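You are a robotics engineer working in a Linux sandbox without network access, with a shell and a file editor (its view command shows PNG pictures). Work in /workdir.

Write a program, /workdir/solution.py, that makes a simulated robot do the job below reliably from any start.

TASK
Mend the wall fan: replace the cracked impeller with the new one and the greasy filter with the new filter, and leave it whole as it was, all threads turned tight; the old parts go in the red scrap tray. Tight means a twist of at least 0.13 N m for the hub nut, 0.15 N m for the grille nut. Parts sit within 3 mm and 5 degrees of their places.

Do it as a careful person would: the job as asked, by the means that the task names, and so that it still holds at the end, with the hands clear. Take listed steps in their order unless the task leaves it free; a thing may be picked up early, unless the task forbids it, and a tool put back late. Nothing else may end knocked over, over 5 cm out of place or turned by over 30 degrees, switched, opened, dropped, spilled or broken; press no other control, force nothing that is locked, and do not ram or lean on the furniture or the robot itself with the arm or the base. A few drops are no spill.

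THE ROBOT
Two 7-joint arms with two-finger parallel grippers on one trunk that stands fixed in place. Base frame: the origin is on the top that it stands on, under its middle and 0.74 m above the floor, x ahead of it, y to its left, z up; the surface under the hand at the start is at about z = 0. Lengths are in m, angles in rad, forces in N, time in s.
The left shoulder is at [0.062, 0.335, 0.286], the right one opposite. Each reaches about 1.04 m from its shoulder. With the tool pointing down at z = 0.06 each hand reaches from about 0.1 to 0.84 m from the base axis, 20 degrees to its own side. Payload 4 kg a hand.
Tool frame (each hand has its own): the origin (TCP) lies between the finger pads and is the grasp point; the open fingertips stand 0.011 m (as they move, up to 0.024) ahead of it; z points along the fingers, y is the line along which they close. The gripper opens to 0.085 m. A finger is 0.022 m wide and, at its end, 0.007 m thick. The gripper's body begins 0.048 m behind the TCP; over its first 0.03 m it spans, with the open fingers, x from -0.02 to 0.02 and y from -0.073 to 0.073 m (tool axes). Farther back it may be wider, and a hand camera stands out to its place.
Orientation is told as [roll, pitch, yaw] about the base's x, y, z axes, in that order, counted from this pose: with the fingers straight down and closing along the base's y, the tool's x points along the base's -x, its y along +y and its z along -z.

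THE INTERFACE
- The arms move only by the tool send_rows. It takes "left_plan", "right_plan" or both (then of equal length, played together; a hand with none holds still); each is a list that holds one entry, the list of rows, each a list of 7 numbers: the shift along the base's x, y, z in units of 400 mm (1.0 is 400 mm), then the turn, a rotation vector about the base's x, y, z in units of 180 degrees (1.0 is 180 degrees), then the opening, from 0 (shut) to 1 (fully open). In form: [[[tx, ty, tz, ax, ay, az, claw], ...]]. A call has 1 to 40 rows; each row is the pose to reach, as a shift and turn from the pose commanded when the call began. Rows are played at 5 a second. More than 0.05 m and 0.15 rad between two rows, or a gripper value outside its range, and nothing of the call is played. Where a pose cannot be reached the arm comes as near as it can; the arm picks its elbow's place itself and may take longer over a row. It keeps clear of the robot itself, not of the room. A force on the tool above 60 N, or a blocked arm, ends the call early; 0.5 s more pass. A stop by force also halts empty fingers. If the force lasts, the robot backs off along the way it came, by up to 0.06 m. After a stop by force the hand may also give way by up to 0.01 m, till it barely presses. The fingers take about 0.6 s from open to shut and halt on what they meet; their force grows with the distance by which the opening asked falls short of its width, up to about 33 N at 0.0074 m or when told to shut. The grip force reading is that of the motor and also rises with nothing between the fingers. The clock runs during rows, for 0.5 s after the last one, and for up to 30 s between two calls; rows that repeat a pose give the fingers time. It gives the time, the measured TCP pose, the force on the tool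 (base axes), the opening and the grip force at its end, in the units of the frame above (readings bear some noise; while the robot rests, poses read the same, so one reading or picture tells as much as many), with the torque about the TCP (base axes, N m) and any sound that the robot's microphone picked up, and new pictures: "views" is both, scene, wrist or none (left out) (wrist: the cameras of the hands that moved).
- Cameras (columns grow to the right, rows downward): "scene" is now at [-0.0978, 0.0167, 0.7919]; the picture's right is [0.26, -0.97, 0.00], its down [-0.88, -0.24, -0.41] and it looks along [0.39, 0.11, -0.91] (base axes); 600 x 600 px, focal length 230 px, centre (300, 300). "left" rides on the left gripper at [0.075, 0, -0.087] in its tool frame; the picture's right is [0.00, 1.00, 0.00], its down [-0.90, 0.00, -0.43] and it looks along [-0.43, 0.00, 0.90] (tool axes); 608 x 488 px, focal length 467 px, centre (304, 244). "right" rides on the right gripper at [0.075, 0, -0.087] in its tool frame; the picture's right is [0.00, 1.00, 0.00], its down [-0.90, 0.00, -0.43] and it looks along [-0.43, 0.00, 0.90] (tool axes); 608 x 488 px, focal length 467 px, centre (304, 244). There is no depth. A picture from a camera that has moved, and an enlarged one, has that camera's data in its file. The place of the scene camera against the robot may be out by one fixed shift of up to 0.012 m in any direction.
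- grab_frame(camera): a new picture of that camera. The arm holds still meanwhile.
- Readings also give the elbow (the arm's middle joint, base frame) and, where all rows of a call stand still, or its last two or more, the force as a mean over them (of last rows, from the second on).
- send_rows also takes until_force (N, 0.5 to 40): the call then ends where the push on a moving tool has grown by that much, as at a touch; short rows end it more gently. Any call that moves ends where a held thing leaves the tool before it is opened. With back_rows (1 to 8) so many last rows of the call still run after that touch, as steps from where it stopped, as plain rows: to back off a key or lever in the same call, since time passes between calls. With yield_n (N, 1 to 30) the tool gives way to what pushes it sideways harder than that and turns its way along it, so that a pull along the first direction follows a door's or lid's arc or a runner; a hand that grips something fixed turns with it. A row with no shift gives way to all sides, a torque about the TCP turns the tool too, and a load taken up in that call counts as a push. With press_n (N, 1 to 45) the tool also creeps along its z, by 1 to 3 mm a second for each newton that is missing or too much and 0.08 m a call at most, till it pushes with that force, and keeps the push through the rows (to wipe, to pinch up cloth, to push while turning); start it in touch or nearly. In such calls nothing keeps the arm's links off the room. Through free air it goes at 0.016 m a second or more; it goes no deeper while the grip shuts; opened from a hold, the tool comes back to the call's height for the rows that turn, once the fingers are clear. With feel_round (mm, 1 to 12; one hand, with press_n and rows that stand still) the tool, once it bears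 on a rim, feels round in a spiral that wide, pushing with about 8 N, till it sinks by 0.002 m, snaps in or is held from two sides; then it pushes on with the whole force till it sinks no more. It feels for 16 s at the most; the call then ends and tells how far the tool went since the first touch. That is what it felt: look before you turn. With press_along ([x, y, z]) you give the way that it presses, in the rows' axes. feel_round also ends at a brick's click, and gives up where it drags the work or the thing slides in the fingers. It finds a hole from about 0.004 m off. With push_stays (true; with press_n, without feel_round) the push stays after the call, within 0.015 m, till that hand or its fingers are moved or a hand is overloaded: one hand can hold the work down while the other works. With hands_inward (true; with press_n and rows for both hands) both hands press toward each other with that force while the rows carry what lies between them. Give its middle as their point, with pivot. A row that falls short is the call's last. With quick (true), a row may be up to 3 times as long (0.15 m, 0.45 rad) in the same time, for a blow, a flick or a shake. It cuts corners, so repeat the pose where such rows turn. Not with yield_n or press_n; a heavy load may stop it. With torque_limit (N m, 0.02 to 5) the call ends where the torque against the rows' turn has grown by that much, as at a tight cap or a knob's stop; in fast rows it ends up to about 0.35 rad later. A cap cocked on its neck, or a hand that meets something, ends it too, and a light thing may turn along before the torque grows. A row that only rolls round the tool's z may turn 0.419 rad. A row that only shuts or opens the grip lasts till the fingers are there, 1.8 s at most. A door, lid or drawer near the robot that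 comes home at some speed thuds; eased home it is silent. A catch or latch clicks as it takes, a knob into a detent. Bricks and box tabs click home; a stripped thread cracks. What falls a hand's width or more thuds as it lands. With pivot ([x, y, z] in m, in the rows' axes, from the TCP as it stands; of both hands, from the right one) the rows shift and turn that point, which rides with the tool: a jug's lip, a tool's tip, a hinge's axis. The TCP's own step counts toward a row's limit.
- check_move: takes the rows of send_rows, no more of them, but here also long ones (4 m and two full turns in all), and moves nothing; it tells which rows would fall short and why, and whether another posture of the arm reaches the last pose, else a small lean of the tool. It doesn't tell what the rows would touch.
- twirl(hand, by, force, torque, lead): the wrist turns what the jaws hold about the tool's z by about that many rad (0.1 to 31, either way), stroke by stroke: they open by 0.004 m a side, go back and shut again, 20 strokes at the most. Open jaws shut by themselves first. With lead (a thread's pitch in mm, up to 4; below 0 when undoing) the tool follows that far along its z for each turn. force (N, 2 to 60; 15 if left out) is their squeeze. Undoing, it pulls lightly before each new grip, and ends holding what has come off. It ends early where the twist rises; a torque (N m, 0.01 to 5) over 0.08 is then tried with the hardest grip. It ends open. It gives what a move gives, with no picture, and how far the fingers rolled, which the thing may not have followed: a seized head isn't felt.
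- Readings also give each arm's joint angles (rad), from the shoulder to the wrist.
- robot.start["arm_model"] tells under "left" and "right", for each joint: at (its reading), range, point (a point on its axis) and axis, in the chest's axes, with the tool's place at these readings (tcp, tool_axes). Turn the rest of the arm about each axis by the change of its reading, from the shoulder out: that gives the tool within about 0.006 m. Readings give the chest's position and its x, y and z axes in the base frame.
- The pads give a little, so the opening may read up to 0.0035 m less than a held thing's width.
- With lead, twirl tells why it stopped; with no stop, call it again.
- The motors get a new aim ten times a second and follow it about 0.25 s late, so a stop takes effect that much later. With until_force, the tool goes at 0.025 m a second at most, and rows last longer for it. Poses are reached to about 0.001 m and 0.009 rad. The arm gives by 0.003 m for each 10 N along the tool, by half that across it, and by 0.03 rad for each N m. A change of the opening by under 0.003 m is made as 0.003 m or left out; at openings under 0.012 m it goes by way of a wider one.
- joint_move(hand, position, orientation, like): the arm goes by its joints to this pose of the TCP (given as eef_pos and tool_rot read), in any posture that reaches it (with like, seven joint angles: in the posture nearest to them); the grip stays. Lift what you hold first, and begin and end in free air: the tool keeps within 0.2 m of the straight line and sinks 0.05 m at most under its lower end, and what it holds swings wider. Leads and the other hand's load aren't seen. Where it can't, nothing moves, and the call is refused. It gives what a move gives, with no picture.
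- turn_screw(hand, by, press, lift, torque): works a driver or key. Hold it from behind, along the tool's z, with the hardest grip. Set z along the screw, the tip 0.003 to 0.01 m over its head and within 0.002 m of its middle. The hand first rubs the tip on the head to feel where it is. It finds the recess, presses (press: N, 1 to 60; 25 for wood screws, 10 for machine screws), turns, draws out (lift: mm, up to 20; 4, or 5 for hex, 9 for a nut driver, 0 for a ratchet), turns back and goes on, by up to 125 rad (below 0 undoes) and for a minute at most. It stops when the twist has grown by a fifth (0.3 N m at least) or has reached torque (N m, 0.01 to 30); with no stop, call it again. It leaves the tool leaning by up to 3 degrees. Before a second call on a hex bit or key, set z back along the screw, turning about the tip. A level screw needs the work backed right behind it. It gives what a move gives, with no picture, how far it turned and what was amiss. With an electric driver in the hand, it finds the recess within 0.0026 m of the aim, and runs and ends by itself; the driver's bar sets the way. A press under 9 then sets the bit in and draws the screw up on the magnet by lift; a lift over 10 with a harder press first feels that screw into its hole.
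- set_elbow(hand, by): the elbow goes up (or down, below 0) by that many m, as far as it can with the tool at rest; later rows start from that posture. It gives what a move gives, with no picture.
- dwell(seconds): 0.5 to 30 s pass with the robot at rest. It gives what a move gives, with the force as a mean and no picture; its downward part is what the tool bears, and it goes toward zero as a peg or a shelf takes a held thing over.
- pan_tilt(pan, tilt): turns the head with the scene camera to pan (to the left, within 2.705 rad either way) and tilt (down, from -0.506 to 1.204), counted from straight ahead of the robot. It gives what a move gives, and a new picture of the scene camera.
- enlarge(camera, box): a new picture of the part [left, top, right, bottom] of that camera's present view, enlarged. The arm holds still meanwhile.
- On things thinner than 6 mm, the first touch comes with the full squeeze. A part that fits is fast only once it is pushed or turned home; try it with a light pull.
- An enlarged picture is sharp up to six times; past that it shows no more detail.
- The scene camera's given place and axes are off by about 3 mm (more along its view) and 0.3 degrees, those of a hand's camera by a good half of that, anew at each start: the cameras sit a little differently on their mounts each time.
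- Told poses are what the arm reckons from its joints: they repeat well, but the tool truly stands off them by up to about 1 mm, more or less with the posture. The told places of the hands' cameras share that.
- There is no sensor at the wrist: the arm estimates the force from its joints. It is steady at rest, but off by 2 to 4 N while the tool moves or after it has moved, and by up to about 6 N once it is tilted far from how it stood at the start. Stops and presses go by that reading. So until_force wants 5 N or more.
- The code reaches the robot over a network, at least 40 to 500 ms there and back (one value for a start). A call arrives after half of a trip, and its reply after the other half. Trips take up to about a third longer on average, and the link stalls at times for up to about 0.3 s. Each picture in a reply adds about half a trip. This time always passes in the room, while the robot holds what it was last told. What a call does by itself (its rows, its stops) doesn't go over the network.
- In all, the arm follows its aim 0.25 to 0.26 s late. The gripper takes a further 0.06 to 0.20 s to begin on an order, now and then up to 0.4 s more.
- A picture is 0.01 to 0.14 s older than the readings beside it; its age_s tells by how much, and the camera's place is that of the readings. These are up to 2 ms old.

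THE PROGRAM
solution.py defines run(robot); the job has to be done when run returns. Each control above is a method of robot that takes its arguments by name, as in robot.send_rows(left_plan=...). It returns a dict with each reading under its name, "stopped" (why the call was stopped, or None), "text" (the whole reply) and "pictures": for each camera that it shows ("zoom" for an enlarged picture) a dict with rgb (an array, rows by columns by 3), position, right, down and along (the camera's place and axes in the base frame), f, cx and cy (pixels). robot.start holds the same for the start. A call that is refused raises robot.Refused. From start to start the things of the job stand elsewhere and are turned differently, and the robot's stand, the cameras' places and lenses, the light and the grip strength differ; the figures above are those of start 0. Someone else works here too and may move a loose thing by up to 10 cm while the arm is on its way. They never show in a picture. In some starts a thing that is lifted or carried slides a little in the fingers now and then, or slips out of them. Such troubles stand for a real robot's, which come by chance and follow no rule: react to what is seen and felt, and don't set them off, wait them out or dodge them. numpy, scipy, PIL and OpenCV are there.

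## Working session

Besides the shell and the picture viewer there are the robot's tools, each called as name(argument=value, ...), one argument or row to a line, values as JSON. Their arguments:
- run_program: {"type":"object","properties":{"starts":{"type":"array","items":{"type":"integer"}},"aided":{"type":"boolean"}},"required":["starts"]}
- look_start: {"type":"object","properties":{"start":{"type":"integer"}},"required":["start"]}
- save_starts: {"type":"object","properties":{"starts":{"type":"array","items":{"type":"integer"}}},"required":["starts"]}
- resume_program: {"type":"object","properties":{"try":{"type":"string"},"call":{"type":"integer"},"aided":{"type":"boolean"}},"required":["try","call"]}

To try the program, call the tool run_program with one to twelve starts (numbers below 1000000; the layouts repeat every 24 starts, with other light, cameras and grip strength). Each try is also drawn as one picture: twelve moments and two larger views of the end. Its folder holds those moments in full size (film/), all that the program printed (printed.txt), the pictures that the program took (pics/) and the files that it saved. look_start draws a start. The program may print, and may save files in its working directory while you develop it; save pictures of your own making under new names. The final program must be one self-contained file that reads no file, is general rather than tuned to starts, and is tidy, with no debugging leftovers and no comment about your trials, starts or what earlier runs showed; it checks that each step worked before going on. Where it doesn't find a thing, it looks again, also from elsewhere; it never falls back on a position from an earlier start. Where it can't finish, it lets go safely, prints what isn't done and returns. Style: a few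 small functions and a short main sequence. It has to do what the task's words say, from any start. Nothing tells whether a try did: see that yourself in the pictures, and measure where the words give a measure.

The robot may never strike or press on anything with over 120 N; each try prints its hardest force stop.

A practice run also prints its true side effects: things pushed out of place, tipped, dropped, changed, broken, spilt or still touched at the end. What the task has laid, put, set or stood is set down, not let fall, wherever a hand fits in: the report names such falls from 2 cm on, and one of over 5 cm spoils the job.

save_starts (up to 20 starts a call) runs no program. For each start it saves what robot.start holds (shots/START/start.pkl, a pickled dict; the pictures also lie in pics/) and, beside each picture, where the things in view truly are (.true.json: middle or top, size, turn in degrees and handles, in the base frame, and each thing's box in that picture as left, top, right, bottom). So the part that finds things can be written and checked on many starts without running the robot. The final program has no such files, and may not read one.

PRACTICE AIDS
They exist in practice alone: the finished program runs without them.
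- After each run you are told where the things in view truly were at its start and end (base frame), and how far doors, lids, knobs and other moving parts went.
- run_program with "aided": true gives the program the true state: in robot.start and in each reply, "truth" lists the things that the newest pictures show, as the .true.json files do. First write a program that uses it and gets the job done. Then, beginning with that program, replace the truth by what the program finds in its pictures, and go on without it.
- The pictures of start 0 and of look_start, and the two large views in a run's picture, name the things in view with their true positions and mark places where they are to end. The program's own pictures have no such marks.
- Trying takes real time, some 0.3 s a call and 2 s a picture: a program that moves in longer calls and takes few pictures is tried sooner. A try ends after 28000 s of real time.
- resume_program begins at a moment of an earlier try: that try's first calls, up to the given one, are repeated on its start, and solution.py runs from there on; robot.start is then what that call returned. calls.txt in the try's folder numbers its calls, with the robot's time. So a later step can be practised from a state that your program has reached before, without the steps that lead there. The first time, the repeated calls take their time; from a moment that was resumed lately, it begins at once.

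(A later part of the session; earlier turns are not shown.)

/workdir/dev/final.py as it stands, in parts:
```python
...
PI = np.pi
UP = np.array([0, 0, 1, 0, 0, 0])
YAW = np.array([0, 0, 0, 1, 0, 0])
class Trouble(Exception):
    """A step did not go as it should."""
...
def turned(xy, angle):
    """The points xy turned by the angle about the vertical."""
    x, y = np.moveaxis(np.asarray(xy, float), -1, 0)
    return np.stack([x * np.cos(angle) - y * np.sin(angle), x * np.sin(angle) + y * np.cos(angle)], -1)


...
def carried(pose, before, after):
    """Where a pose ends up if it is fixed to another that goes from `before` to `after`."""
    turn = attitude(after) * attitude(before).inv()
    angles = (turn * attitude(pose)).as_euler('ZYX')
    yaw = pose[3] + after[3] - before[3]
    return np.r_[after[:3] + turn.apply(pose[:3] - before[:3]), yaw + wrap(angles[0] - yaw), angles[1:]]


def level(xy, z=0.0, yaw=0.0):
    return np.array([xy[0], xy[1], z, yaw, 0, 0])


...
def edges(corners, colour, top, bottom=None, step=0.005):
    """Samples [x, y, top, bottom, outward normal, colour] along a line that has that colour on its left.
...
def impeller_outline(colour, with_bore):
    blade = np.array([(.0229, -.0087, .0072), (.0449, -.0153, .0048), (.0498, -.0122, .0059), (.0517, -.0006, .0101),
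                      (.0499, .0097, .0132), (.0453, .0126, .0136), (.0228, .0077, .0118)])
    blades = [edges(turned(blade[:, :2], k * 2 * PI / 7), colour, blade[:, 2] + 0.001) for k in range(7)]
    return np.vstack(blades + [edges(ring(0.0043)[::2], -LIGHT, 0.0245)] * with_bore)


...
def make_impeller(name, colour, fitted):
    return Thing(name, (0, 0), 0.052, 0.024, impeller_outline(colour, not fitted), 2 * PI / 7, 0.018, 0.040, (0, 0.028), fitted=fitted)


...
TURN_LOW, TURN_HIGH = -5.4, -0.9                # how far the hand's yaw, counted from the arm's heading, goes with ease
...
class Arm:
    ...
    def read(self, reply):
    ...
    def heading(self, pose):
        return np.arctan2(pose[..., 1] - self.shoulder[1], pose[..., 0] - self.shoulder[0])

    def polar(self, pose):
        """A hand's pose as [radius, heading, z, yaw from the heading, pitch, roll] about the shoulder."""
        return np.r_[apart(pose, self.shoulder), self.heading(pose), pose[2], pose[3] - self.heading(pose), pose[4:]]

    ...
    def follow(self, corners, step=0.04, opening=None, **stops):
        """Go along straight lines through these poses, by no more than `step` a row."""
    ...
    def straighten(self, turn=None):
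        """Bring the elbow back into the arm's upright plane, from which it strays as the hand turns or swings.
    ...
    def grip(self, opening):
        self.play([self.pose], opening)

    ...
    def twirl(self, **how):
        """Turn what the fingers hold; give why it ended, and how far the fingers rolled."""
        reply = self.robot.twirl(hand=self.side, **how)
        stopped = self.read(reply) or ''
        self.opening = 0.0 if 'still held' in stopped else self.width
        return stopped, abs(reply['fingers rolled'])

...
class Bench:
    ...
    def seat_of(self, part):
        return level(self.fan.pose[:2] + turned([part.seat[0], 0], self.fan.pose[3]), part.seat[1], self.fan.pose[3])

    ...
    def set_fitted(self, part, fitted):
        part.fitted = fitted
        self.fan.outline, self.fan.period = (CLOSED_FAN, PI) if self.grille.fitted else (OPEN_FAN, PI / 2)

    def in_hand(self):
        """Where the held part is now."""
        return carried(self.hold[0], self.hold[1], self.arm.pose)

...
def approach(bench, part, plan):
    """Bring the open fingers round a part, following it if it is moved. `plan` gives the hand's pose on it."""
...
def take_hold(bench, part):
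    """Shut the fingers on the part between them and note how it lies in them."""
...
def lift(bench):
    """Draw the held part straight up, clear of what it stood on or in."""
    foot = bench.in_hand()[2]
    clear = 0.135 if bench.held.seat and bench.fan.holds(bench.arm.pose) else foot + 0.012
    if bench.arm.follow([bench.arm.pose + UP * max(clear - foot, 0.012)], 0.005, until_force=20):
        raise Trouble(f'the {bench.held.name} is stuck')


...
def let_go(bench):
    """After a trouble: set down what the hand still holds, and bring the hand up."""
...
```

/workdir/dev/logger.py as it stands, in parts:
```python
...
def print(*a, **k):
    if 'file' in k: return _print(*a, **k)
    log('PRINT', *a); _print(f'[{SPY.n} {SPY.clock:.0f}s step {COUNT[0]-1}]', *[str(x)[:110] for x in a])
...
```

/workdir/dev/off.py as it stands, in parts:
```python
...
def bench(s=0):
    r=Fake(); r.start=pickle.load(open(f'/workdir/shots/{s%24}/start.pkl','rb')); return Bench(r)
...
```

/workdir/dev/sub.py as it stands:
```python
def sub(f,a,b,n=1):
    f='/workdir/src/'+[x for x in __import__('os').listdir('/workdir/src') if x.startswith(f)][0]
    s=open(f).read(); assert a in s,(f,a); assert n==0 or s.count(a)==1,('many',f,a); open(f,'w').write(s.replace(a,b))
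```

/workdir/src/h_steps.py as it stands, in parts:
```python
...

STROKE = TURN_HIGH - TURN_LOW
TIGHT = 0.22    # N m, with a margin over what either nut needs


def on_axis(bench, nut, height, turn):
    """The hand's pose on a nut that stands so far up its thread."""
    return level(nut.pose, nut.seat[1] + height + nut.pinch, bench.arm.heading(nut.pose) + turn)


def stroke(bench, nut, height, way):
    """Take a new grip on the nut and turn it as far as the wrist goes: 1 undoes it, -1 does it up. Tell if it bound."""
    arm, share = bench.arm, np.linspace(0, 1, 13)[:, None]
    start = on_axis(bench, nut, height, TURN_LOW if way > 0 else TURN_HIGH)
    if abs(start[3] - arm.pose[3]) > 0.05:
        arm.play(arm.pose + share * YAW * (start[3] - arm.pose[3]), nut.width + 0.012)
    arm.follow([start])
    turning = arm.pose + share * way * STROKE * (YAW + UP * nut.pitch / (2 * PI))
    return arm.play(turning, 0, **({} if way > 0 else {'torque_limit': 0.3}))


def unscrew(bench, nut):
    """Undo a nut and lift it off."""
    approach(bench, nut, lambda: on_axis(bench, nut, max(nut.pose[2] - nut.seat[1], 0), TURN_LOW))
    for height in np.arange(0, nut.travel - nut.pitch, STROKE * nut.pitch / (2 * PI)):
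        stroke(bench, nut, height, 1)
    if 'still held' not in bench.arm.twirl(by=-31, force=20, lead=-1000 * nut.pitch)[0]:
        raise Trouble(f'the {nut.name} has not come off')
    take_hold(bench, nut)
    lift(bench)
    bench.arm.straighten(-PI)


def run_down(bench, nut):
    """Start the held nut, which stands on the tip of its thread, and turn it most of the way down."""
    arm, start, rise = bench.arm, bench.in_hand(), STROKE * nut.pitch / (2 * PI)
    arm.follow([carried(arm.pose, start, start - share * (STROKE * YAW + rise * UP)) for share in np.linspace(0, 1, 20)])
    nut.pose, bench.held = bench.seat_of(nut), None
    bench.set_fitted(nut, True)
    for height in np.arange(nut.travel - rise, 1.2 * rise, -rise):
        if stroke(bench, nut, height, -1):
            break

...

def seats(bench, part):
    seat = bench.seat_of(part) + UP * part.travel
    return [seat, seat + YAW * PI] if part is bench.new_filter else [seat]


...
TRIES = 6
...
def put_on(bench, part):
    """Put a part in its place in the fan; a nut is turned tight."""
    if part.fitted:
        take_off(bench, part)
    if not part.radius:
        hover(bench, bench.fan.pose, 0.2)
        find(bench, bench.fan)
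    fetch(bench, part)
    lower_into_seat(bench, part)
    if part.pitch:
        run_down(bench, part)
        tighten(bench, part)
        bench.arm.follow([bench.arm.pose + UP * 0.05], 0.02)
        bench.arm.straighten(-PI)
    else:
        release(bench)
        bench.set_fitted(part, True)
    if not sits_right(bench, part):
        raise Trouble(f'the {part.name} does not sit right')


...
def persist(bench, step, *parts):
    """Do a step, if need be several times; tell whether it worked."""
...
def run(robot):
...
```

```bash
cd /workdir && cat dev/logger.py dev/build.sh dev/resume.py dev/show.sh dev/sub.py; cat dev/mock.py; ls; ls runs 2>/dev/null | tail -3
```

```text
# ================================================================ development logger
import pickle, time, traceback, copy, base64, zlib
LOG = open('log.txt', 'w')
STATE = None
FRAMES = open('frames.pkl', 'wb')
FIRST = 0
LAST = 99
CALL0 = 0
DEPTH = [0]
def log(*a):
    print(f'[{SPY.n:4d} {SPY.clock:6.1f}]', '  ' * DEPTH[0] + ' '.join(str(x) for x in a), file=LOG, flush=True)
def fm(p, k=1000):
    p = np.asarray(p, float)
    return '(' + ' '.join(f'{v*1000:.1f}' for v in p[:3]) + (' | ' + ' '.join(f'{v:.3f}' for v in p[3:]) if len(p) > 3 else '') + ')'
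class Spy:
    def __init__(s, robot):
        s.robot, s.start, s.Refused, s.n, s.clock, s.truth, s.rep = robot, robot.start, robot.Refused, CALL0, robot.start.get('clock', 0), robot.start.get('truth'), robot.start
    def __getattr__(s, name):
        def call(**kw):
            t0 = time.time()
            try: rep = getattr(s.robot, name)(**kw)
            except s.Refused as e:
                log('REFUSED', name, e); raise
            s.n += 1; s.clock = rep.get('clock', s.clock)
            if rep.get('pictures'):
                s.truth = rep.get('truth'); b = BENCH
                pickle.dump(dict(n=s.n, k=s.n - CALL0, cam=list(rep['pictures']), position=[p['position'] for p in rep['pictures'].values()], truth=s.truth, pose=b.arm.pose, width=b.arm.width, mount=b.mount, held=b.held and (b.held.name, b.in_hand()), things=[(t.name, t.pose, t.fitted) for t in b.things]), FRAMES); FRAMES.flush()
            side = 'right' if 'right_plan' in kw or kw.get('hand') == 'right' else 'left'
            if side + '_eef_pos' in rep and name not in ('grab_frame', 'enlarge'):
                s.rep = rep
                extra = ' | '.join(l[:260] for l in rep['text'].split('\n') if not l.startswith(('left_', 'right_', 'chest', 'head', 'clock', 'left joints', 'right joints', 'truth')))
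                what = {k: (len(v[0]) if k.endswith('_plan') else v) for k, v in kw.items() if k not in ('position', 'orientation', 'like', 'hand')}
                log('.', name[:5], ' '.join(f'{k[:5]}={v}' for k, v in what.items()), fm(np.r_[rep[side + '_eef_pos'], rep[side + '_tool_rot'][::-1]]), 'f', rep[side + '_wrist_force'], 'tz', rep[side + '_torque'][2], 'w', rep[side + '_width'], 'el', np.round(rep[side + '_joint angles'], 2), extra)
            return rep
        return call
NAMES = {'fan': 'fan housing', 'grille': 'fan grille', 'scrap tray': 'red scrap tray'}
def versus(thing, pose):
    if pose is None: return 'None'
    ts = [t for t in SPY.truth or [] if t['name'] == NAMES.get(thing.name, thing.name) and 'centre' in t]
    if not ts: return fm(pose)
    t = min(ts, key=lambda t: apart(np.array(t['centre']), pose))
    half = {'fan': 0.055, 'grille': 0.018, 'scrap tray': 0.0125, 'leaflet': 0.1325}.get(thing.name, thing.height / 2)
    c = placed([(0, 0, half)], pose)[0]
    return f"{fm(pose)} ERR {fm(c - t['centre'])} yaw {np.degrees(wrap(pose[3] - np.radians(t['yaw'] + 90 * (thing.name == 'leaflet')), thing.period or 1e-9)):.1f} tilt {t['tilt']}"
def brief(a):
    return a.name if isinstance(a, Thing) else fm(a) if isinstance(a, np.ndarray) and a.ndim == 1 else f'{a:.4g}' if isinstance(a, float) else str(a) if isinstance(a, (int, str, bool, np.bool_)) or a is None else ''
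def traced(f, after=None, quiet=False):
    def g(*a, **k):
        if not quiet: log('>', f.__name__, *[brief(x) for x in a]); DEPTH[0] += 1
        t0 = time.process_time()
        try: r = f(*a, **k)
        except Exception as e:
            if not quiet: log('!', f.__name__, repr(e))
            raise
        finally:
            if not quiet: DEPTH[0] -= 1
        if after: log('<', f.__name__, after(r, *a), f'{time.process_time() - t0:.1f}s')
        return r
    g.__name__ = f.__name__
    return g
SHARES = []
_fit = fit
def fit(*a, **k):
    r = _fit(*a, **k); SHARES.append(round(float(r[1]), 2)); return r
def shares():
    s = list(SHARES); SHARES.clear(); return s
Bench.spot = traced(Bench.spot, lambda r, b, v, th, near, rad, *a: f'{th.name} z{near[2]:.3f} r{rad:.3f} {shares()} {versus(th, r)}', True)
measure_hold = traced(measure_hold, lambda r, b, *a: f'{b.held.name} {shares()} {versus(b.held, b.in_hand())} off {fm(attitude(b.arm.pose).inv().apply(b.in_hand()[:3] - b.arm.pose[:3]))}', True)
find_mount = traced(find_mount, lambda r, *a: f'{fm(r[0])} {versus(BENCH.fan, r[1])}', True)
Arm.lower = traced(Arm.lower, lambda r, a, goal, *x: f'goal {fm(goal)} height {r*1000:.1f}', True)
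for _n in TRACE if 'TRACE' in globals() else 'travel hover stand_aside find approach take_hold pick lift release set_down let_go unscrew run_down tighten lower_into_seat fetch'.split():
    if _n in globals(): globals()[_n] = traced(globals()[_n])
sits_right = traced(sits_right, lambda r, *a: r, True)
_persist = persist
COUNT = [0]
def persist(bench, step, *parts):
    global BENCH
    BENCH = bench; k = COUNT[0]; COUNT[0] += 1
    if k == 0 and STATE: thaw(bench, pickle.loads(zlib.decompress(base64.b64decode(STATE))))
    if k < FIRST or k > LAST: return True
    log('=====', k, step.__name__, *[p.name for p in parts])
    pickle.dump((SPY.n, freeze(bench)), open(f'state{k}.pkl', 'wb'))
    return _persist(bench, step, *parts)
def freeze(b):
    d = {'things': [(t.pose, t.fitted) for t in b.things], 'fixtures': [dict(vars(t)) for t in b.fixtures], 'table': b.table and dict(vars(b.table)),
         'arms': [(a.pose, a.width, a.opening, a.elbow) for a in (b.arm, b.other_arm)],
         'bare': b.bare and {k: v for k, v in vars(b.bare).items() if k != 'image'}}
    d['rest'] = {k: v for k, v in vars(b).items() if v is None and k not in ('table', 'bare') or isinstance(v, (np.ndarray, float, int, bool))}
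    return d
def thaw(b, d):
    for t, (pose, fitted) in zip(b.things, d['things']): t.pose, t.fitted = pose, fitted
    b.set_fitted(b.grille, b.grille.fitted)
    b.fixtures = [Thing(**t) for t in d['fixtures']]; b.table = d['table'] and Thing(**d['table'])
    for a, s in zip((b.arm, b.other_arm), d['arms']): a.pose, a.width, a.opening, a.elbow = s[:4]
    if d['bare']:
        b.bare = View.__new__(View); vars(b.bare).update(d['bare']); b.bare.image = np.zeros(b.bare.clear.shape + (3,), np.float32)
    vars(b).update(d['rest'])
_print = print
def print(*a, **k):
    if 'file' in k: return _print(*a, **k)
    log('PRINT', *a); _print(f'[{SPY.n} {SPY.clock:.0f}s step {COUNT[0]-1}]', *[str(x)[:110] for x in a])
_run = run
def run(robot):
    global SPY
    SPY = Spy(robot)
    if STATE: SPY.start = {**START, **{k: v for k, v in robot.start.items() if k != 'arm_model'}}
    try: _run(SPY)
    except Exception:
        log(traceback.format_exc()); _print(traceback.format_exc()[-600:])
#!/bin/bash
cd /workdir; cat src/[a-h]_*.py > dev/final.py
if [ "$1" = final ]; then cp dev/final.py solution.py; else cat dev/final.py dev/logger.py "$@" > solution.py; fi
"""resume.py RUN STEP [LAST]: build solution.py that goes on from that step; prints the call number."""
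import sys,pickle,base64,zlib,os,subprocess
run,step=sys.argv[1],int(sys.argv[2]); last=int(sys.argv[3]) if len(sys.argv)>3 else 99
n,d=pickle.load(open(f'/workdir/runs/{run}/state{step}.pkl','rb'))
s=pickle.load(open(f"/workdir/shots/{int(run.split('start')[1])%24}/start.pkl",'rb')); s.pop('pictures'); s.pop('text')
open('/tmp/res.py','w').write(f"STATE={base64.b64encode(zlib.compress(pickle.dumps(d)))!r}\nFIRST={step}\nLAST={last}\nCALL0={n}\nSTART={s!r}\n")
subprocess.run(['/workdir/dev/build.sh','/tmp/res.py',*sys.argv[4:]]); print('call',n)
#!/bin/bash
# show.sh RUN FROMSTEP [TOSTEP] : results and troubles only
f=/workdir/runs/$1/log.txt; to=$(( ${3:-98} + 1 ))
sed -n "/===== $2 /,/===== $to /p" $f | grep -E "${PAT:- < | ! |=====|PRINT|REFUSED|twirl|stopped|heard|reach|Error|File}" | sed 's/ el \[[^]]*\]//; s/  */ /g; s/stopped in row \([0-9]*\) (left hand): the force on the tool changed.*/touch \1/; s/ 0.000 0.000)/)/g; s/ [0-9.]*s$//' | cut -c1-${W:-170}
def sub(f,a,b,n=1):
    f='/workdir/src/'+[x for x in __import__('os').listdir('/workdir/src') if x.startswith(f)][0]
    s=open(f).read(); assert a in s,(f,a); assert n==0 or s.count(a)==1,('many',f,a); open(f,'w').write(s.replace(a,b))
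"""Kinematic mock: perception is replaced by truth, contact by ideal heights."""
import sys,pickle,json,time,os
os.makedirs('/tmp/mock',exist_ok=True); 
src=open('/workdir/dev/final.py').read(); exec(src)
def truth(s):
    T={}
    for f in ('scene','left','right'):
        for t in json.load(open(f'/workdir/shots/{s}/pics/000_{f}.true.json'))['things']:
            if 'centre' in t: T[t['name']]=t
    return T
class Refused(Exception): pass
class Mock:
    Refused=Refused
    def __init__(m,s):
        m.start=pickle.load(open(f'/workdir/shots/{s}/start.pkl','rb')); m.s=s; m.T=truth(s); m.n=0; m.t=0; m.rep=dict(m.start); m.trace=[]
        m.yaw={}
    def send_rows(m,**kw):
        side='left' if 'left_plan' in kw else 'right'; rows=np.array(kw[side+'_plan'][0]); arm=B.arm if side=='left' else B.other_arm
        assert 1<=len(rows)<=40 and (rows[:,6]>=0).all() and (rows[:,6]<=1).all(), rows
        p0=placed(TCP,arm.pose)[0]; R0=attitude(arm.pose); lp,lR,yaw=p0,R0,arm.pose[3]
        for r in rows:
            p=p0+r[:3]*0.4; R=Rotation.from_rotvec(r[3:6]*PI)*R0; d=(lR.inv()*R).as_rotvec()
            if np.linalg.norm(p-lp)>0.05 or np.linalg.norm(d)>(0.419 if np.linalg.norm(d[:2])<0.01 else 0.15): raise AssertionError(('row too long',p-lp,d))
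            e=R.as_euler('ZYX'); yaw+=wrap(e[0]-yaw); lp,lR=p,R
            pose=np.r_[p,yaw,e[1:]]; pose[:3]=placed(np.negative(TCP),pose)[0]
            if side=='left':
                sp=np.linalg.norm(arm.wrist(pose)); rel=yaw-arm.heading(pose)
                if not(0.2435<sp<0.735 and -6.0<rel<-0.3) and B.table is not None: print('  UNREACHABLE',round(sp,3),round(rel,2),np.round(pose,3))
                m.trace.append(pose)
            if 'until_force' in kw and B.held and kw['until_force']<10:
                h=carried(B.hold[0],B.hold[1],pose); floor=(B.held.seat[1]+B.held.travel if B.held.seat and B.fan.holds(h) else 0.004 if B.tray.holds(h) else 0)
                if h[2]<floor-0.0005: stop='touch'; break
            stop=None
        m.n+=1; m.t+=len(rows)*0.2+0.8
        w=rows[-1,6]*0.085
        if side=='left':
            near=[t for t in B.things if t.pinch and t.pose is not None and (t is B.held or np.linalg.norm(t.pose[:3]+[0,0,t.pinch]-pose[:3])<0.016)]
            if near: w=max(w,min(near,key=lambda t:(t is not B.held,abs(t.pose[2]+t.pinch-pose[2]))).width-0.001)
        rep={**m.rep,'stopped':stop,side+'_eef_pos':list(p),side+'_tool_rot':list(e[::-1]),side+'_width':w,'text':''}
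        q=list(rep[side+'_joint angles']); q[2]=0; q[6]=(yaw-arm.heading(pose)+PI)*(1 if side=='right' else -1); rep[side+'_joint angles']=q
        rep[side+'_elbow']=[0,0.46,0.68] if side=='left' else rep['right_elbow']
        m.rep=rep; return rep
    def joint_move(m,hand,position,orientation,like):
        m.n+=1; m.t+=2.5; q=list(m.rep['left_joint angles']); q[6]=like[6]
        m.rep={**m.rep,'stopped':None,'left_eef_pos':position,'left_tool_rot':orientation,'left_joint angles':q}; return m.rep
    def twirl(m,**kw):
        m.n+=1; m.t+=15
        return {**m.rep,'stopped':'still held' if kw['by']<0 else 'torque','fingers rolled':0.1}
    def grab_frame(m,camera):
        m.n+=1; m.t+=0.3
        p=f'/workdir/runs/017_start{m.s}/log.pkl'
        pic=pickle.load(open(p,'rb'))[0]['pics']['scene'] if camera=='scene' and os.path.exists(p) else m.start['pictures'][camera]
        return {'pictures':{camera:pic}}
NAMES={'fan':'fan housing','grille':'fan grille','scrap tray':'red scrap tray'}
def spot(b,view,thing,near,radius,play=None):
    if thing.pose is not None: return thing.pose.copy()
    t=R.T.get(NAMES.get(thing.name,thing.name))
    if t is None: print('no truth',thing.name); return None
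    return level(t['centre'],0,np.radians(t['yaw']+90*(thing.name=='leaflet')))
Bench.spot=spot
Bench.look=lambda b:(setattr(R,'n',R.n+1),type('V',(),{'hide':lambda *a:None})())[1]
measure_hold=lambda *a:None
find_mount=lambda v,o,p:(np.zeros(6)+1e-9,p[0])
_init=Bench.__init__
def init(b,r):
    global B; B=b; _init(b,r)
Bench.__init__=init
_p=persist
def persist(b,step,*parts):
    n,t,c=R.n,R.t,time.time(); r=_p(b,step,*parts)
    if V: print(f'   {step.__name__} {[p.name for p in parts]} calls {R.n-n} t {R.t-t:.0f} cpu {time.time()-c:.1f}',[np.round(p.pose,3) for p in parts] or np.round(b.fan.pose,3))
    return r
V='-v' in sys.argv
for s in [int(a) for a in sys.argv[1:] if a!='-v']:
    R=Mock(s); t0=time.time(); print('start',s,end=' ',flush=True); run(R); print('   calls',R.n,'t',round(R.t),'cpu',round(time.time()-t0),'moved',B.home is not None and np.round(B.home,2))
    if os.environ.get('DRAW'):
        im=np.full((520,520,3),255,np.uint8); P=lambda xy:np.round(np.c_[260-(xy[:,1]-0.2)*330,400-xy[:,0]*330]).astype('i4')
        for t in [B.table]+B.things+B.fixtures:
            if t is None or t.pose is None or t.name=='wall': continue
            c=np.vstack([ring(t.radius+1e-4)+o for o in box(*t.half)]); c=cv2.convexHull(P(placed(np.c_[c,np.zeros(len(c))],t.pose)))
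            cv2.polylines(im,[c],True,{'scrap tray':(0,0,255),'fan':(0,120,0),'table':(0,150,200),'leaflet':(200,0,200)}.get(t.name,(0,0,0)),1)
        if B.table is not None:
            g=table_grid(B,0.02,[0]); 
            for q,r in zip(P(g),B.room_at(B.hub_nut,g)): cv2.circle(im,tuple(map(int,q)),1,(0,200,0) if r>0.02 else (200,200,200) if r>-1 else (0,0,255),-1)
        if R.trace and os.environ['DRAW']=='2': cv2.polylines(im,[P(np.array(R.trace))],False,(255,150,0),1)
        cv2.putText(im,str(s),(10,30),0,1,(0,0,0)); IMS=globals().get('IMS',[])+[im]
if os.environ.get('DRAW'):
    while len(IMS)%3: IMS.append(IMS[0]*0)
    cv2.imwrite('/tmp/a.png',np.vstack([np.hstack(IMS[i:i+3]) for i in range(0,len(IMS),3)]))
dev
pics
runs
shots
solution.py
src
start0
026_start22
026_start6
026_start7
```

```bash
cd /workdir && ls runs | tr '\n' ' '; grep -h "twirl" runs/00*/calls.txt runs/01[0-5]*/calls.txt 2>/dev/null | cut -c1-220 | head -30; grep -h "twirl" runs/026_start15/log.txt | cut -c1-420
```

```text
002_start1 004_start0 005_start0 006_start0 007_start0 008_start11 009_start11 010_start11 011_start11 012_start11 013_start11 014_start11 015_start11 016_start11 017_start0 017_start1 017_start13 017_start15 017_start17 017_start2 017_start20 017_start22 017_start3 017_start5 017_start6 017_start8 018_start0 018_start22 018_start5 018_start7 019_start0 019_start13 019_start15 019_start20 019_start22 019_start6 020_start0 021_start0 022_start0 023_start0 023_start15 023_start20 023_start6 024_start20 025_start0 025_start15 025_start20 025_start22 025_start6 025_start7 026_start0 026_start15 026_start20 026_start22 026_start6 026_start7 9 86.5 s twirl
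11 155.4 s twirl
13 226.2 s twirl
9 86.5 s twirl
11 155.4 s twirl
13 226.2 s twirl
15 235.1 s twirl
9 86.5 s twirl
11 155.4 s twirl
13 226.2 s twirl
15 235.1 s twirl
227 619.0 s twirl
229 631.4 s twirl
[  72  162.2]   . twirl by=-31 force=20 lead=-1.0 (309.1 201.2 137.0 | 0.707 -0.005 0.002) f [1.0, -1.1, 1.7] tz -0.01 w 0.0268 el [ 1.5   1.02  1.88  2.31 -0.96  1.4  -3.  ] fingers rolled: -2.094 | strokes: 2 | stopped: it has come off its thread and is still held
[ 123  287.6]   . twirl by=-31 force=20 lead=-1.0 (322.7 348.7 135.9 | 1.422 -0.004 0.000) f [-0.7, -2.3, 1.0] tz 0.04 w 0.0268 el [ 0.9   1.17  2.04  2.35 -0.97  1.59 -3.01] fingers rolled: -2.269 | strokes: 2 | stopped: it has come off its thread and is still held
[ 221  525.6]   . twirl by=-31 force=20 lead=-1.25 (316.3 274.7 90.8 | 0.798 -0.004 -0.002) f [0.3, -0.1, -0.4] tz -0.1 w 0.026 el [ 1.17  0.66  1.4   2.43 -0.95  0.84 -3.  ] fingers rolled: -8.203 | strokes: 4 | stopped: it has come off its thread and is still held
[ 327  774.0]   . twirl by=20 force=15 torqu=0.22 lead=1.25 (316.3 274.7 78.2 | 2.103 0.007 0.002) f [0.7, -0.9, 1.4] tz -0.05 w 0.0388 el [-0.36  0.46 -0.72  2.4   0.68  0.48  0.11] fingers rolled: 5.742 | strokes: 5 | stopped: the twist at the wrist rose to the torque asked for
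[ 328  785.6]   . twirl by=2 force=15 torqu=0.22 lead=1.25 (316.2 274.9 78.4 | 1.779 0.005 0.000) f [-1.1, 1.2, 1.3] tz -0.14 w 0.0396 el [-0.41  0.49 -0.8   2.39  0.75  0.51  0.35] fingers rolled: 0.192 | strokes: 2 | stopped: the twist at the wrist rose to the torque asked for
[ 437 1007.9]   . twirl by=20 force=15 torqu=0.22 lead=1.0 (305.8 200.7 125.5 | -0.447 -0.003 0.000) f [1.0, -0.9, 2.5] tz -0.17 w 0.0396 el [-0.48  0.92 -1.61  2.28  1.03  1.19  1.88] fingers rolled: 1.518 | strokes: 3 | stopped: the twist at the wrist rose to the torque asked for
[ 438 1019.3]   . twirl by=2 force=15 torqu=0.22 lead=1.0 (306.1 200.7 125.4 | -0.468 -0.004 0.000) f [0.2, -1.5, -0.3] tz -0.01 w 0.0404 el [-0.48  0.92 -1.61  2.28  1.03  1.19  1.9 ] fingers rolled: 0.017 | strokes: 2 | stopped: the twist at the wrist rose to the torque asked for
[ 486 1161.7]   . twirl by=20 force=15 torqu=0.22 lead=1.0 (326.0 344.2 125.0 | 1.768 -0.002 -0.002) f [2.2, -1.9, -1.5] tz -0.04 w 0.0404 el [-0.94  0.47 -1.15  2.31  0.66  0.74  0.68] fingers rolled: 3.211 | strokes: 4 | stopped: the twist at the wrist rose to the torque asked for
[ 487 1173.3]   . twirl by=2 force=15 torqu=0.22 lead=1.0 (325.9 344.4 124.5 | 1.621 -0.002 -0.002) f [-0.3, -3.0, 1.4] tz -0.1 w 0.04 el [-0.95  0.49 -1.18  2.31  0.69  0.76  0.79] fingers rolled: 0.017 | strokes: 2 | stopped: the twist at the wrist rose to the torque asked for
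```

```bash
cd /workdir && grep -il "rolled\|twirl" runs/00*/printed.txt runs/01*/printed.txt | head -20; for f in $(grep -il "rolled" runs/00*/printed.txt runs/01*/printed.txt | head -8); do echo == $f; grep -i "rolled" $f | cut -c1-330 | head -12; done
```

```text
runs/005_start0/printed.txt
runs/006_start0/printed.txt
runs/015_start11/printed.txt
runs/016_start11/printed.txt
== runs/005_start0/printed.txt
clock: 86.5 | right_eef_pos: [0.14, 0.0951, 0.1283] | right_tool_rot: [0.018, -0.01, 0.981] | right_wrist_force: [1.0, 0.0, -1.0] | right_mean force: [1.08, -0.02, -1.01] | right_torque: [0.12, 0.32, 0.03] | right_width: 0.0396 | right_grip_force: 0.0 | right_joint angles: [0.721, 0.766, -1.056, 1.813, 0.777, 1.021, 2.035] | rig
clock: 155.4 | right_eef_pos: [0.1406, 0.0957, 0.1298] | right_tool_rot: [0.016, 0.002, 0.421] | right_wrist_force: [-0.6, 0.8, -2.3] | right_mean force: [-0.61, 0.81, -2.28] | right_torque: [0.17, -0.24, -0.11] | right_width: 0.0403 | right_grip_force: 0.0 | right_joint angles: [0.789, 0.693, -0.911, 1.81, 0.654, 0.958, 1.583] 
clock: 226.2 | right_eef_pos: [0.14, 0.0954, 0.1323] | right_tool_rot: [0.011, 0.011, -0.145] | right_wrist_force: [1.3, 1.2, -2.1] | right_mean force: [1.21, 1.33, -2.1] | right_torque: [0.08, 0.33, 0.01] | right_width: 0.0403 | right_grip_force: 0.1 | right_joint angles: [0.867, 0.632, -0.768, 1.806, 0.531, 0.913, 1.129] | rig
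== runs/006_start0/printed.txt
clock: 235.1 | right_eef_pos: [0.1407, 0.0953, 0.1381] | right_tool_rot: [0.005, -0.012, 1.948] | right_wrist_force: [0.9, 0.1, -3.2] | right_torque: [0.13, 0.06, 0.07] | right_width: 0.0269 | right_grip_force: 32.7 | right_joint angles: [0.651, 0.89, -1.276, 1.791, 0.92, 1.192, 2.878] | right_elbow: [0.3231, -0.142, 0.555] | fi
== runs/015_start11/printed.txt
clock: 619.0 | eef_pos: [0.3144, 0.2817, 0.0802] | tool_rot: [-0.003, 0.005, -2.911] | wrist_force: [1.5, -0.5, 1.2] | mean force: [1.49, -0.45, 1.26] | torque: [0.0, 0.25, -0.02] | width: 0.0388 | grip_force: 0.0 | joint angles: [1.141, 1.052, -0.093, 0.862, 0.089, 1.223, -0.988] | elbow: [0.217, -0.0001, 0.4949] | fingers roll
clock: 631.4 | eef_pos: [0.3148, 0.2817, 0.0802] | tool_rot: [-0.002, 0.007, -2.97] | wrist_force: [1.1, 1.0, 1.2] | mean force: [1.08, 0.96, 1.14] | torque: [-0.14, 0.16, -0.01] | width: 0.0388 | grip_force: 0.1 | joint angles: [1.148, 1.054, -0.077, 0.86, 0.075, 1.225, -1.042] | elbow: [0.2151, 0.001, 0.4938] | fingers rolled:
== runs/016_start11/printed.txt
clock: 671.3 | eef_pos: [0.3137, 0.2811, 0.0796] | tool_rot: [0.007, 0.003, 2.981] | wrist_force: [-0.4, -1.5, -0.3] | mean force: [-0.29, -1.21, -0.18] | torque: [0.18, -0.07, 0.05] | width: 0.0388 | grip_force: 0.0 | joint angles: [1.148, 1.061, -0.08, 0.845, 0.079, 1.243, -1.374] | elbow: [0.2151, 0.0029, 0.4911] | fingers ro
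clock: 843.0 | eef_pos: [0.3041, 0.356, 0.1262] | tool_rot: [-0.002, -0.003, -2.979] | wrist_force: [-0.2, -1.6, -1.1] | mean force: [-0.23, -1.55, -1.06] | torque: [0.28, 0.01, 0.07] | width: 0.0396 | grip_force: 0.0 | joint angles: [0.105, 0.178, 0.246, 2.395, -0.077, 0.578, 0.04] | elbow: [0.1361, 0.328, 0.7] | fingers rolled
clock: 876.3 | eef_pos: [0.3053, 0.3583, 0.1281] | tool_rot: [0.004, -0.005, 1.59] | wrist_force: [-0.2, -1.5, -0.8] | mean force: [-0.19, -1.47, -0.72] | torque: [0.2, -0.16, -0.08] | width: 0.0404 | grip_force: 0.0 | joint angles: [-1.031, 0.41, -1.162, 2.354, 0.6, 0.714, 0.976] | elbow: [0.135, 0.4741, 0.674] | fingers rolled
clock: 885.4 | eef_pos: [0.3068, 0.3564, 0.1292] | tool_rot: [0.002, 0.004, -0.412] | wrist_force: [-1.1, -0.5, -2.1] | mean force: [-1.1, -0.54, -2.08] | torque: [0.0, -0.18, 0.07] | width: 0.0396 | grip_force: 0.0 | joint angles: [-1.121, 0.806, -1.602, 2.347, 0.955, 1.087, 2.471] | elbow: [0.18, 0.6052, 0.5821] | fingers roll
```

```bash
cd /workdir && cp -r src /tmp/src_before && python3 - <<'EOF'
import sys; sys.path.insert(0,'dev')
from sub import sub
# 1 blade model
sub('b', """    blade = np.array([(.0229, -.0087, .0072), (.0449, -.0153, .0048), (.0498, -.0122, .0059), (.0517, -.0006, .0101),
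                      (.0499, .0097, .0132), (.0453, .0126, .0136), (.0228, .0077, .0118)])
    blades = [edges(turned(blade[:, :2], k * 2 * PI / 7), colour, blade[:, 2] + 0.001) for k in range(7)]
""", """    blade = np.array([(.0226, -.0084, .0055), (.0458, -.0155, .0028), (.0508, -.0126, .0037), (.0529, -.0008, .0079),
                      (.0511, .0098, .0115), (.0464, .0127, .0119), (.0231, .0077, .0100)])
    blades = [edges(turned(blade[:, :2], k * 2 * PI / 7), colour, blade[:, 2]) for k in range(7)]
""")
sub('b', "(0, 0), 0.052, 0.024, impeller", "(0, 0), 0.053, 0.024, impeller")
# 2 threads
s=open('src/h_steps.py').read()
a=s.index("STROKE = TURN_HIGH"); b=s.index("def seats(")
s=s[:a]+'''TIGHT = 0.22    # N m, with a margin over what either nut needs


def spin(bench, nut, by, **how):
    """Twirl the nut between the open fingers, from the middle of the wrist's range; give why it ended and the angle."""
    arm = bench.arm
    arm.follow([arm.pose - YAW * (arm.polar(arm.pose)[3] + PI)])
    return arm.twirl(by=by, force=20, lead=np.sign(by) * 1000 * nut.pitch, **how)


def unscrew(bench, nut):
    """Undo a nut and lift it off."""
    approach(bench, nut, lambda: level(nut.pose, max(nut.pose[2], nut.seat[1]) + nut.pinch, bench.arm.heading(nut.pose) - PI))
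    left, stopped = 2 * PI * nut.travel / nut.pitch + 12, ''
    while 'still held' not in stopped:
        if left < 0:
            raise Trouble(f'the {nut.name} has not come off')
        stopped, rolled = spin(bench, nut, -min(left + 3, 31))
        left -= max(rolled, 8)
    take_hold(bench, nut)
    lift(bench)
    bench.arm.straighten(-PI)


def start_thread(bench, nut):
    """Turn the held nut, which stands on the tip of its thread, as far as the wrist goes, and let go of it."""
    arm, start = bench.arm, bench.in_hand()
    turn = (TURN_LOW - TURN_HIGH) * (YAW + UP * nut.pitch / (2 * PI))
    arm.follow([carried(arm.pose, start, start + share * turn) for share in np.linspace(0, 1, 20)])
    nut.pose, bench.held = bench.seat_of(nut), None
    bench.set_fitted(nut, True)
    arm.grip(nut.width + 0.012)


def tighten(bench, nut):
    """Turn the nut down until it takes the torque, and takes it again at a new grip."""
    left, was_tight = 2 * PI * nut.travel / nut.pitch + 12, False
    while left > 0:
        stopped, rolled = spin(bench, nut, 2 if was_tight else min(left + 3, 31), torque=TIGHT)
        if was_tight and 'torque' in stopped:
            return
        left, was_tight = left - max(rolled, 1), 'torque' in stopped
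    raise Trouble(f'the {nut.name} has not come tight')


'''+s[b:]
s=s.replace("        run_down(bench, part)\n","        start_thread(bench, part)\n")
a=s.index("def persist("); b=s.index("def run(")
s=s[:a]+'''def persist(bench, step, *parts):
    """Do a step, if need be several times, each time with the hand free; tell whether it worked."""
    for attempt in range(TRIES):
        try:
            if attempt or bench.held:
                let_go(bench)
            step(bench, *parts)
            return True
        except (Trouble, bench.robot.Refused) as trouble:
            print(f'Trouble: {trouble}')
    return False


'''+s[b:]
open('src/h_steps.py','w').write(s)
EOF
sed -i 's/unscrew run_down tighten/unscrew start_thread tighten/' dev/logger.py
grep -n "Refused" -r src | head; sed -n '/===== 10 /,$p' runs/026_start6/log.txt | grep -E "PRINT|REFUSED| ! " | cut -c1-260 | head -20;  grep -h REFUSED runs/02*/log.txt | cut -c1-300 | sort | uniq | head
```

```text
src/h_steps.py:222:        except (Trouble, bench.robot.Refused) as trouble:
[  75  240.2]   REFUSED joint_move it found no way there; nothing moved
[  81  253.5]       REFUSED joint_move it found no way there; nothing moved
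[  87  264.6]       REFUSED joint_move it found no way there; nothing moved
```

```bash
cd /workdir && sed -n '/===== 3 /,$p' runs/026_start6/log.txt | sed -n '1,200p' | grep -E "^\[ +(6[5-9]|7[0-9]|8[0-9]) " | cut -c1-250 | head -50
```

```text
[  65  152.3]   . send_ left_=13 (229.9 153.0 129.0 | -1.717 -0.003 0.005) f [2.6, 1.7, 1.2] tz -0.09 w 0.0268 el [ 1.4   0.18  0.7   2.41 -0.21  0.59 -1.96] 
[  66  157.1]   . send_ left_=13 (228.8 152.6 129.4 | 0.051 0.000 0.000) f [-0.4, 0.1, 0.4] tz 0.01 w 0.0395 el [-0.22  0.72 -1.54  2.36  0.9   0.99  1.18] 
[  67  158.1]   . send_ left_=1 (229.5 151.8 129.3 | 0.063 -0.002 0.002) f [-0.5, 0.4, 0.8] tz 0.01 w 0.0395 el [-0.22  0.71 -1.53  2.36  0.9   0.99  1.17] 
[  68  163.0]   . send_ left_=13 (229.7 152.3 130.3 | -1.717 -0.002 0.002) f [0.3, 0.8, 0.3] tz -0.07 w 0.0265 el [ 1.39  0.18  0.68  2.4  -0.2   0.6  -1.97] 
[  69  167.6]   . send_ left_=13 (230.1 151.6 130.5 | 0.049 -0.002 -0.002) f [-0.7, 0.3, 1.1] tz -0.14 w 0.0393 el [-0.22  0.71 -1.54  2.35  0.9   0.99  1.19] 
[  70  168.6]   . send_ left_=1 (228.9 151.7 130.5 | 0.063 -0.002 0.000) f [-0.5, 0.4, 1.1] tz -0.19 w 0.0393 el [-0.22  0.7  -1.53  2.36  0.89  0.98  1.18] 
[  71  173.4]   . send_ left_=13 (229.6 152.9 131.4 | -1.716 -0.002 0.007) f [3.2, 1.7, 0.5] tz -0.07 w 0.0268 el [ 1.42  0.18  0.71  2.4  -0.2   0.6  -1.98] 
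[  72  236.9]   . twirl by=-31 force=20 lead=-1.0 (229.1 152.1 138.8 | 0.547 -0.016 -0.002) f [-0.1, 1.0, 0.6] tz -0.11 w 0.0268 el [ 1.82  1.13  2.07  2.4  -0.92  1.54 -3.  ] the left forearm leant on something, up to 5 N | fingers rolled: -11.711 |
[  72  236.9]   > take_hold  grille nut
[  73  237.9]     . send_ left_=1 (229.0 152.0 138.9 | 0.547 -0.016 -0.002) f [0.0, 0.9, 0.7] tz -0.13 w 0.0268 el [ 1.82  1.13  2.07  2.4  -0.92  1.54 -3.  ] 
[  74  237.9]     < measure_hold grille nut [0.94, 0.94] (228.8 151.7 110.6 | 0.702 0.000 0.000) ERR (-0.2 -0.3 0.6) yaw -0.0 tilt 0 off (-0.8 -0.1 -8.3) 0.0s
[  74  237.9]   > lift 
[  75  240.2]     . send_ left_=5 until=20 (229.1 151.9 163.1 | 0.547 -0.016 -0.002) f [0.5, 0.7, 0.4] tz -0.25 w 0.0268 el [ 1.82  1.15  2.17  2.35 -0.86  1.63 -2.99] 
[  75  240.2]   REFUSED joint_move it found no way there; nothing moved
[  75  240.2]   ! unscrew Refused('it found no way there; nothing moved')
[  75  240.2] PRINT Trouble: it found no way there; nothing moved
[  75  240.2] > let_go 
[  75  240.2]   > lift 
[  76  241.9]     . send_ left_=3 until=20 (229.1 151.9 175.2 | 0.547 -0.016 -0.002) f [-0.1, 0.4, 1.1] tz -0.28 w 0.0268 el [ 1.79  1.18  2.23  2.33 -0.83  1.7  -2.96] 
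[  76  241.9]   > set_down  
[  76  241.9]     > travel  (179.4 15.4 23.3 | -3.076 -0.016 -0.002)
[  77  244.4]       . send_ left_=3 (220.8 104.7 168.7 | 0.410 -0.018 -0.003) f [-0.8, -0.2, -0.5] tz -0.17 w 0.0268 el [ 1.73  1.44  2.38  2.26 -0.91  2.05 -2.8 ] left hand out of reach, approached as far as the arm can: row 3 (row 3: the arm would 
[  77  244.4]       ! travel Trouble('the arm fell short of a pose')
[  77  244.4]     ! set_down Trouble('the arm fell short of a pose')
[  78  245.4]   . send_ left_=1 (220.9 104.8 168.7 | 0.410 -0.018 -0.003) f [-0.8, -0.2, -0.7] tz -0.16 w 0.0268 el [ 1.73  1.44  2.38  2.26 -0.91  2.05 -2.8 ] 
[  79  247.2]   . send_ left_=35 until=7 (221.0 104.8 148.0 | 0.410 -0.018 -0.003) f [-0.9, 0.4, 0.1] tz -0.08 w 0.0268 el [ 1.73  1.49  2.34  2.3  -0.95  2.04 -2.79] left hand out of reach, approached as far as the arm can: row 5 (row 5: the arm wou
[  79  247.2]   ! let_go Trouble('the arm fell short of a pose')
[  79  247.2] PRINT Trouble: the arm fell short of a pose
[  79  247.2] > pick  grille nut 
[  79  247.2]   > approach  grille nut 
[  79  247.2]     > travel  (229.5 151.9 195.0 | -3.654 0.000 0.000) 0.06
[  80  249.5]       . send_ left_=1 (221.2 104.7 168.5 | 0.410 -0.018 -0.003) f [0.2, -0.6, 0.0] tz -0.22 w 0.0268 el [ 1.73  1.44  2.37  2.26 -0.91  2.05 -2.8 ] 
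[  81  253.5]       . send_ left_=16 (226.2 128.9 168.7 | -1.622 -0.007 -0.002) f [-0.2, 0.3, 1.8] tz -0.25 w 0.0603 el [ 1.77  1.28  2.25  2.3  -0.88  1.83 -0.79] heard: thud
[  81  253.5]       REFUSED joint_move it found no way there; nothing moved
[  81  253.5]       ! travel Refused('it found no way there; nothing moved')
[  81  253.5]     ! approach Refused('it found no way there; nothing moved')
[  81  253.5]   ! pick Refused('it found no way there; nothing moved')
[  81  253.5] PRINT Trouble: it found no way there; nothing moved
[  81  253.5] > let_go 
[  81  253.5]   > lift 
[  82  255.2]     . send_ left_=3 until=20 (226.5 128.5 181.1 | -1.620 -0.007 -0.002) f [-0.7, 0.4, 1.7] tz -0.32 w 0.0603 el [ 1.78  1.25  2.27  2.28 -0.86  1.84 -0.81] 
[  82  255.2]   > set_down  
[  82  255.2]     > travel  (179.4 15.8 23.3 | -3.719 -0.016 -0.002)
[  83  257.7]       . send_ left_=19 (219.0 99.2 168.5 | -2.169 -0.005 0.004) f [-0.4, 1.5, 0.6] tz -0.19 w 0.0603 el [ 1.74  1.43  2.35  2.25 -0.92  2.05 -0.25] left hand out of reach, approached as far as the arm can: row 5 (row 5: the arm would me
[  83  257.7]       ! travel Trouble('the arm fell short of a pose')
[  83  257.7]     ! set_down Trouble('the arm fell short of a pose')
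[  84  258.7]   . send_ left_=1 (219.0 99.3 168.6 | -2.168 -0.007 0.003) f [-0.4, 1.4, 0.6] tz -0.21 w 0.0603 el [ 1.74  1.43  2.35  2.25 -0.92  2.04 -0.25] 
[  85  260.2]   . send_ left_=35 until=7 (219.3 99.0 156.4 | -2.175 -0.007 0.002) f [-1.0, 1.1, -0.1] tz -0.26 w 0.0603 el [ 1.73  1.46  2.33  2.27 -0.94  2.05 -0.23] left hand out of reach, approached as far as the arm can: row 3 (row 3: the arm wou
[  85  260.2]   ! let_go Trouble('the arm fell short of a pose')
[  85  260.2] PRINT Trouble: the arm fell short of a pose
```

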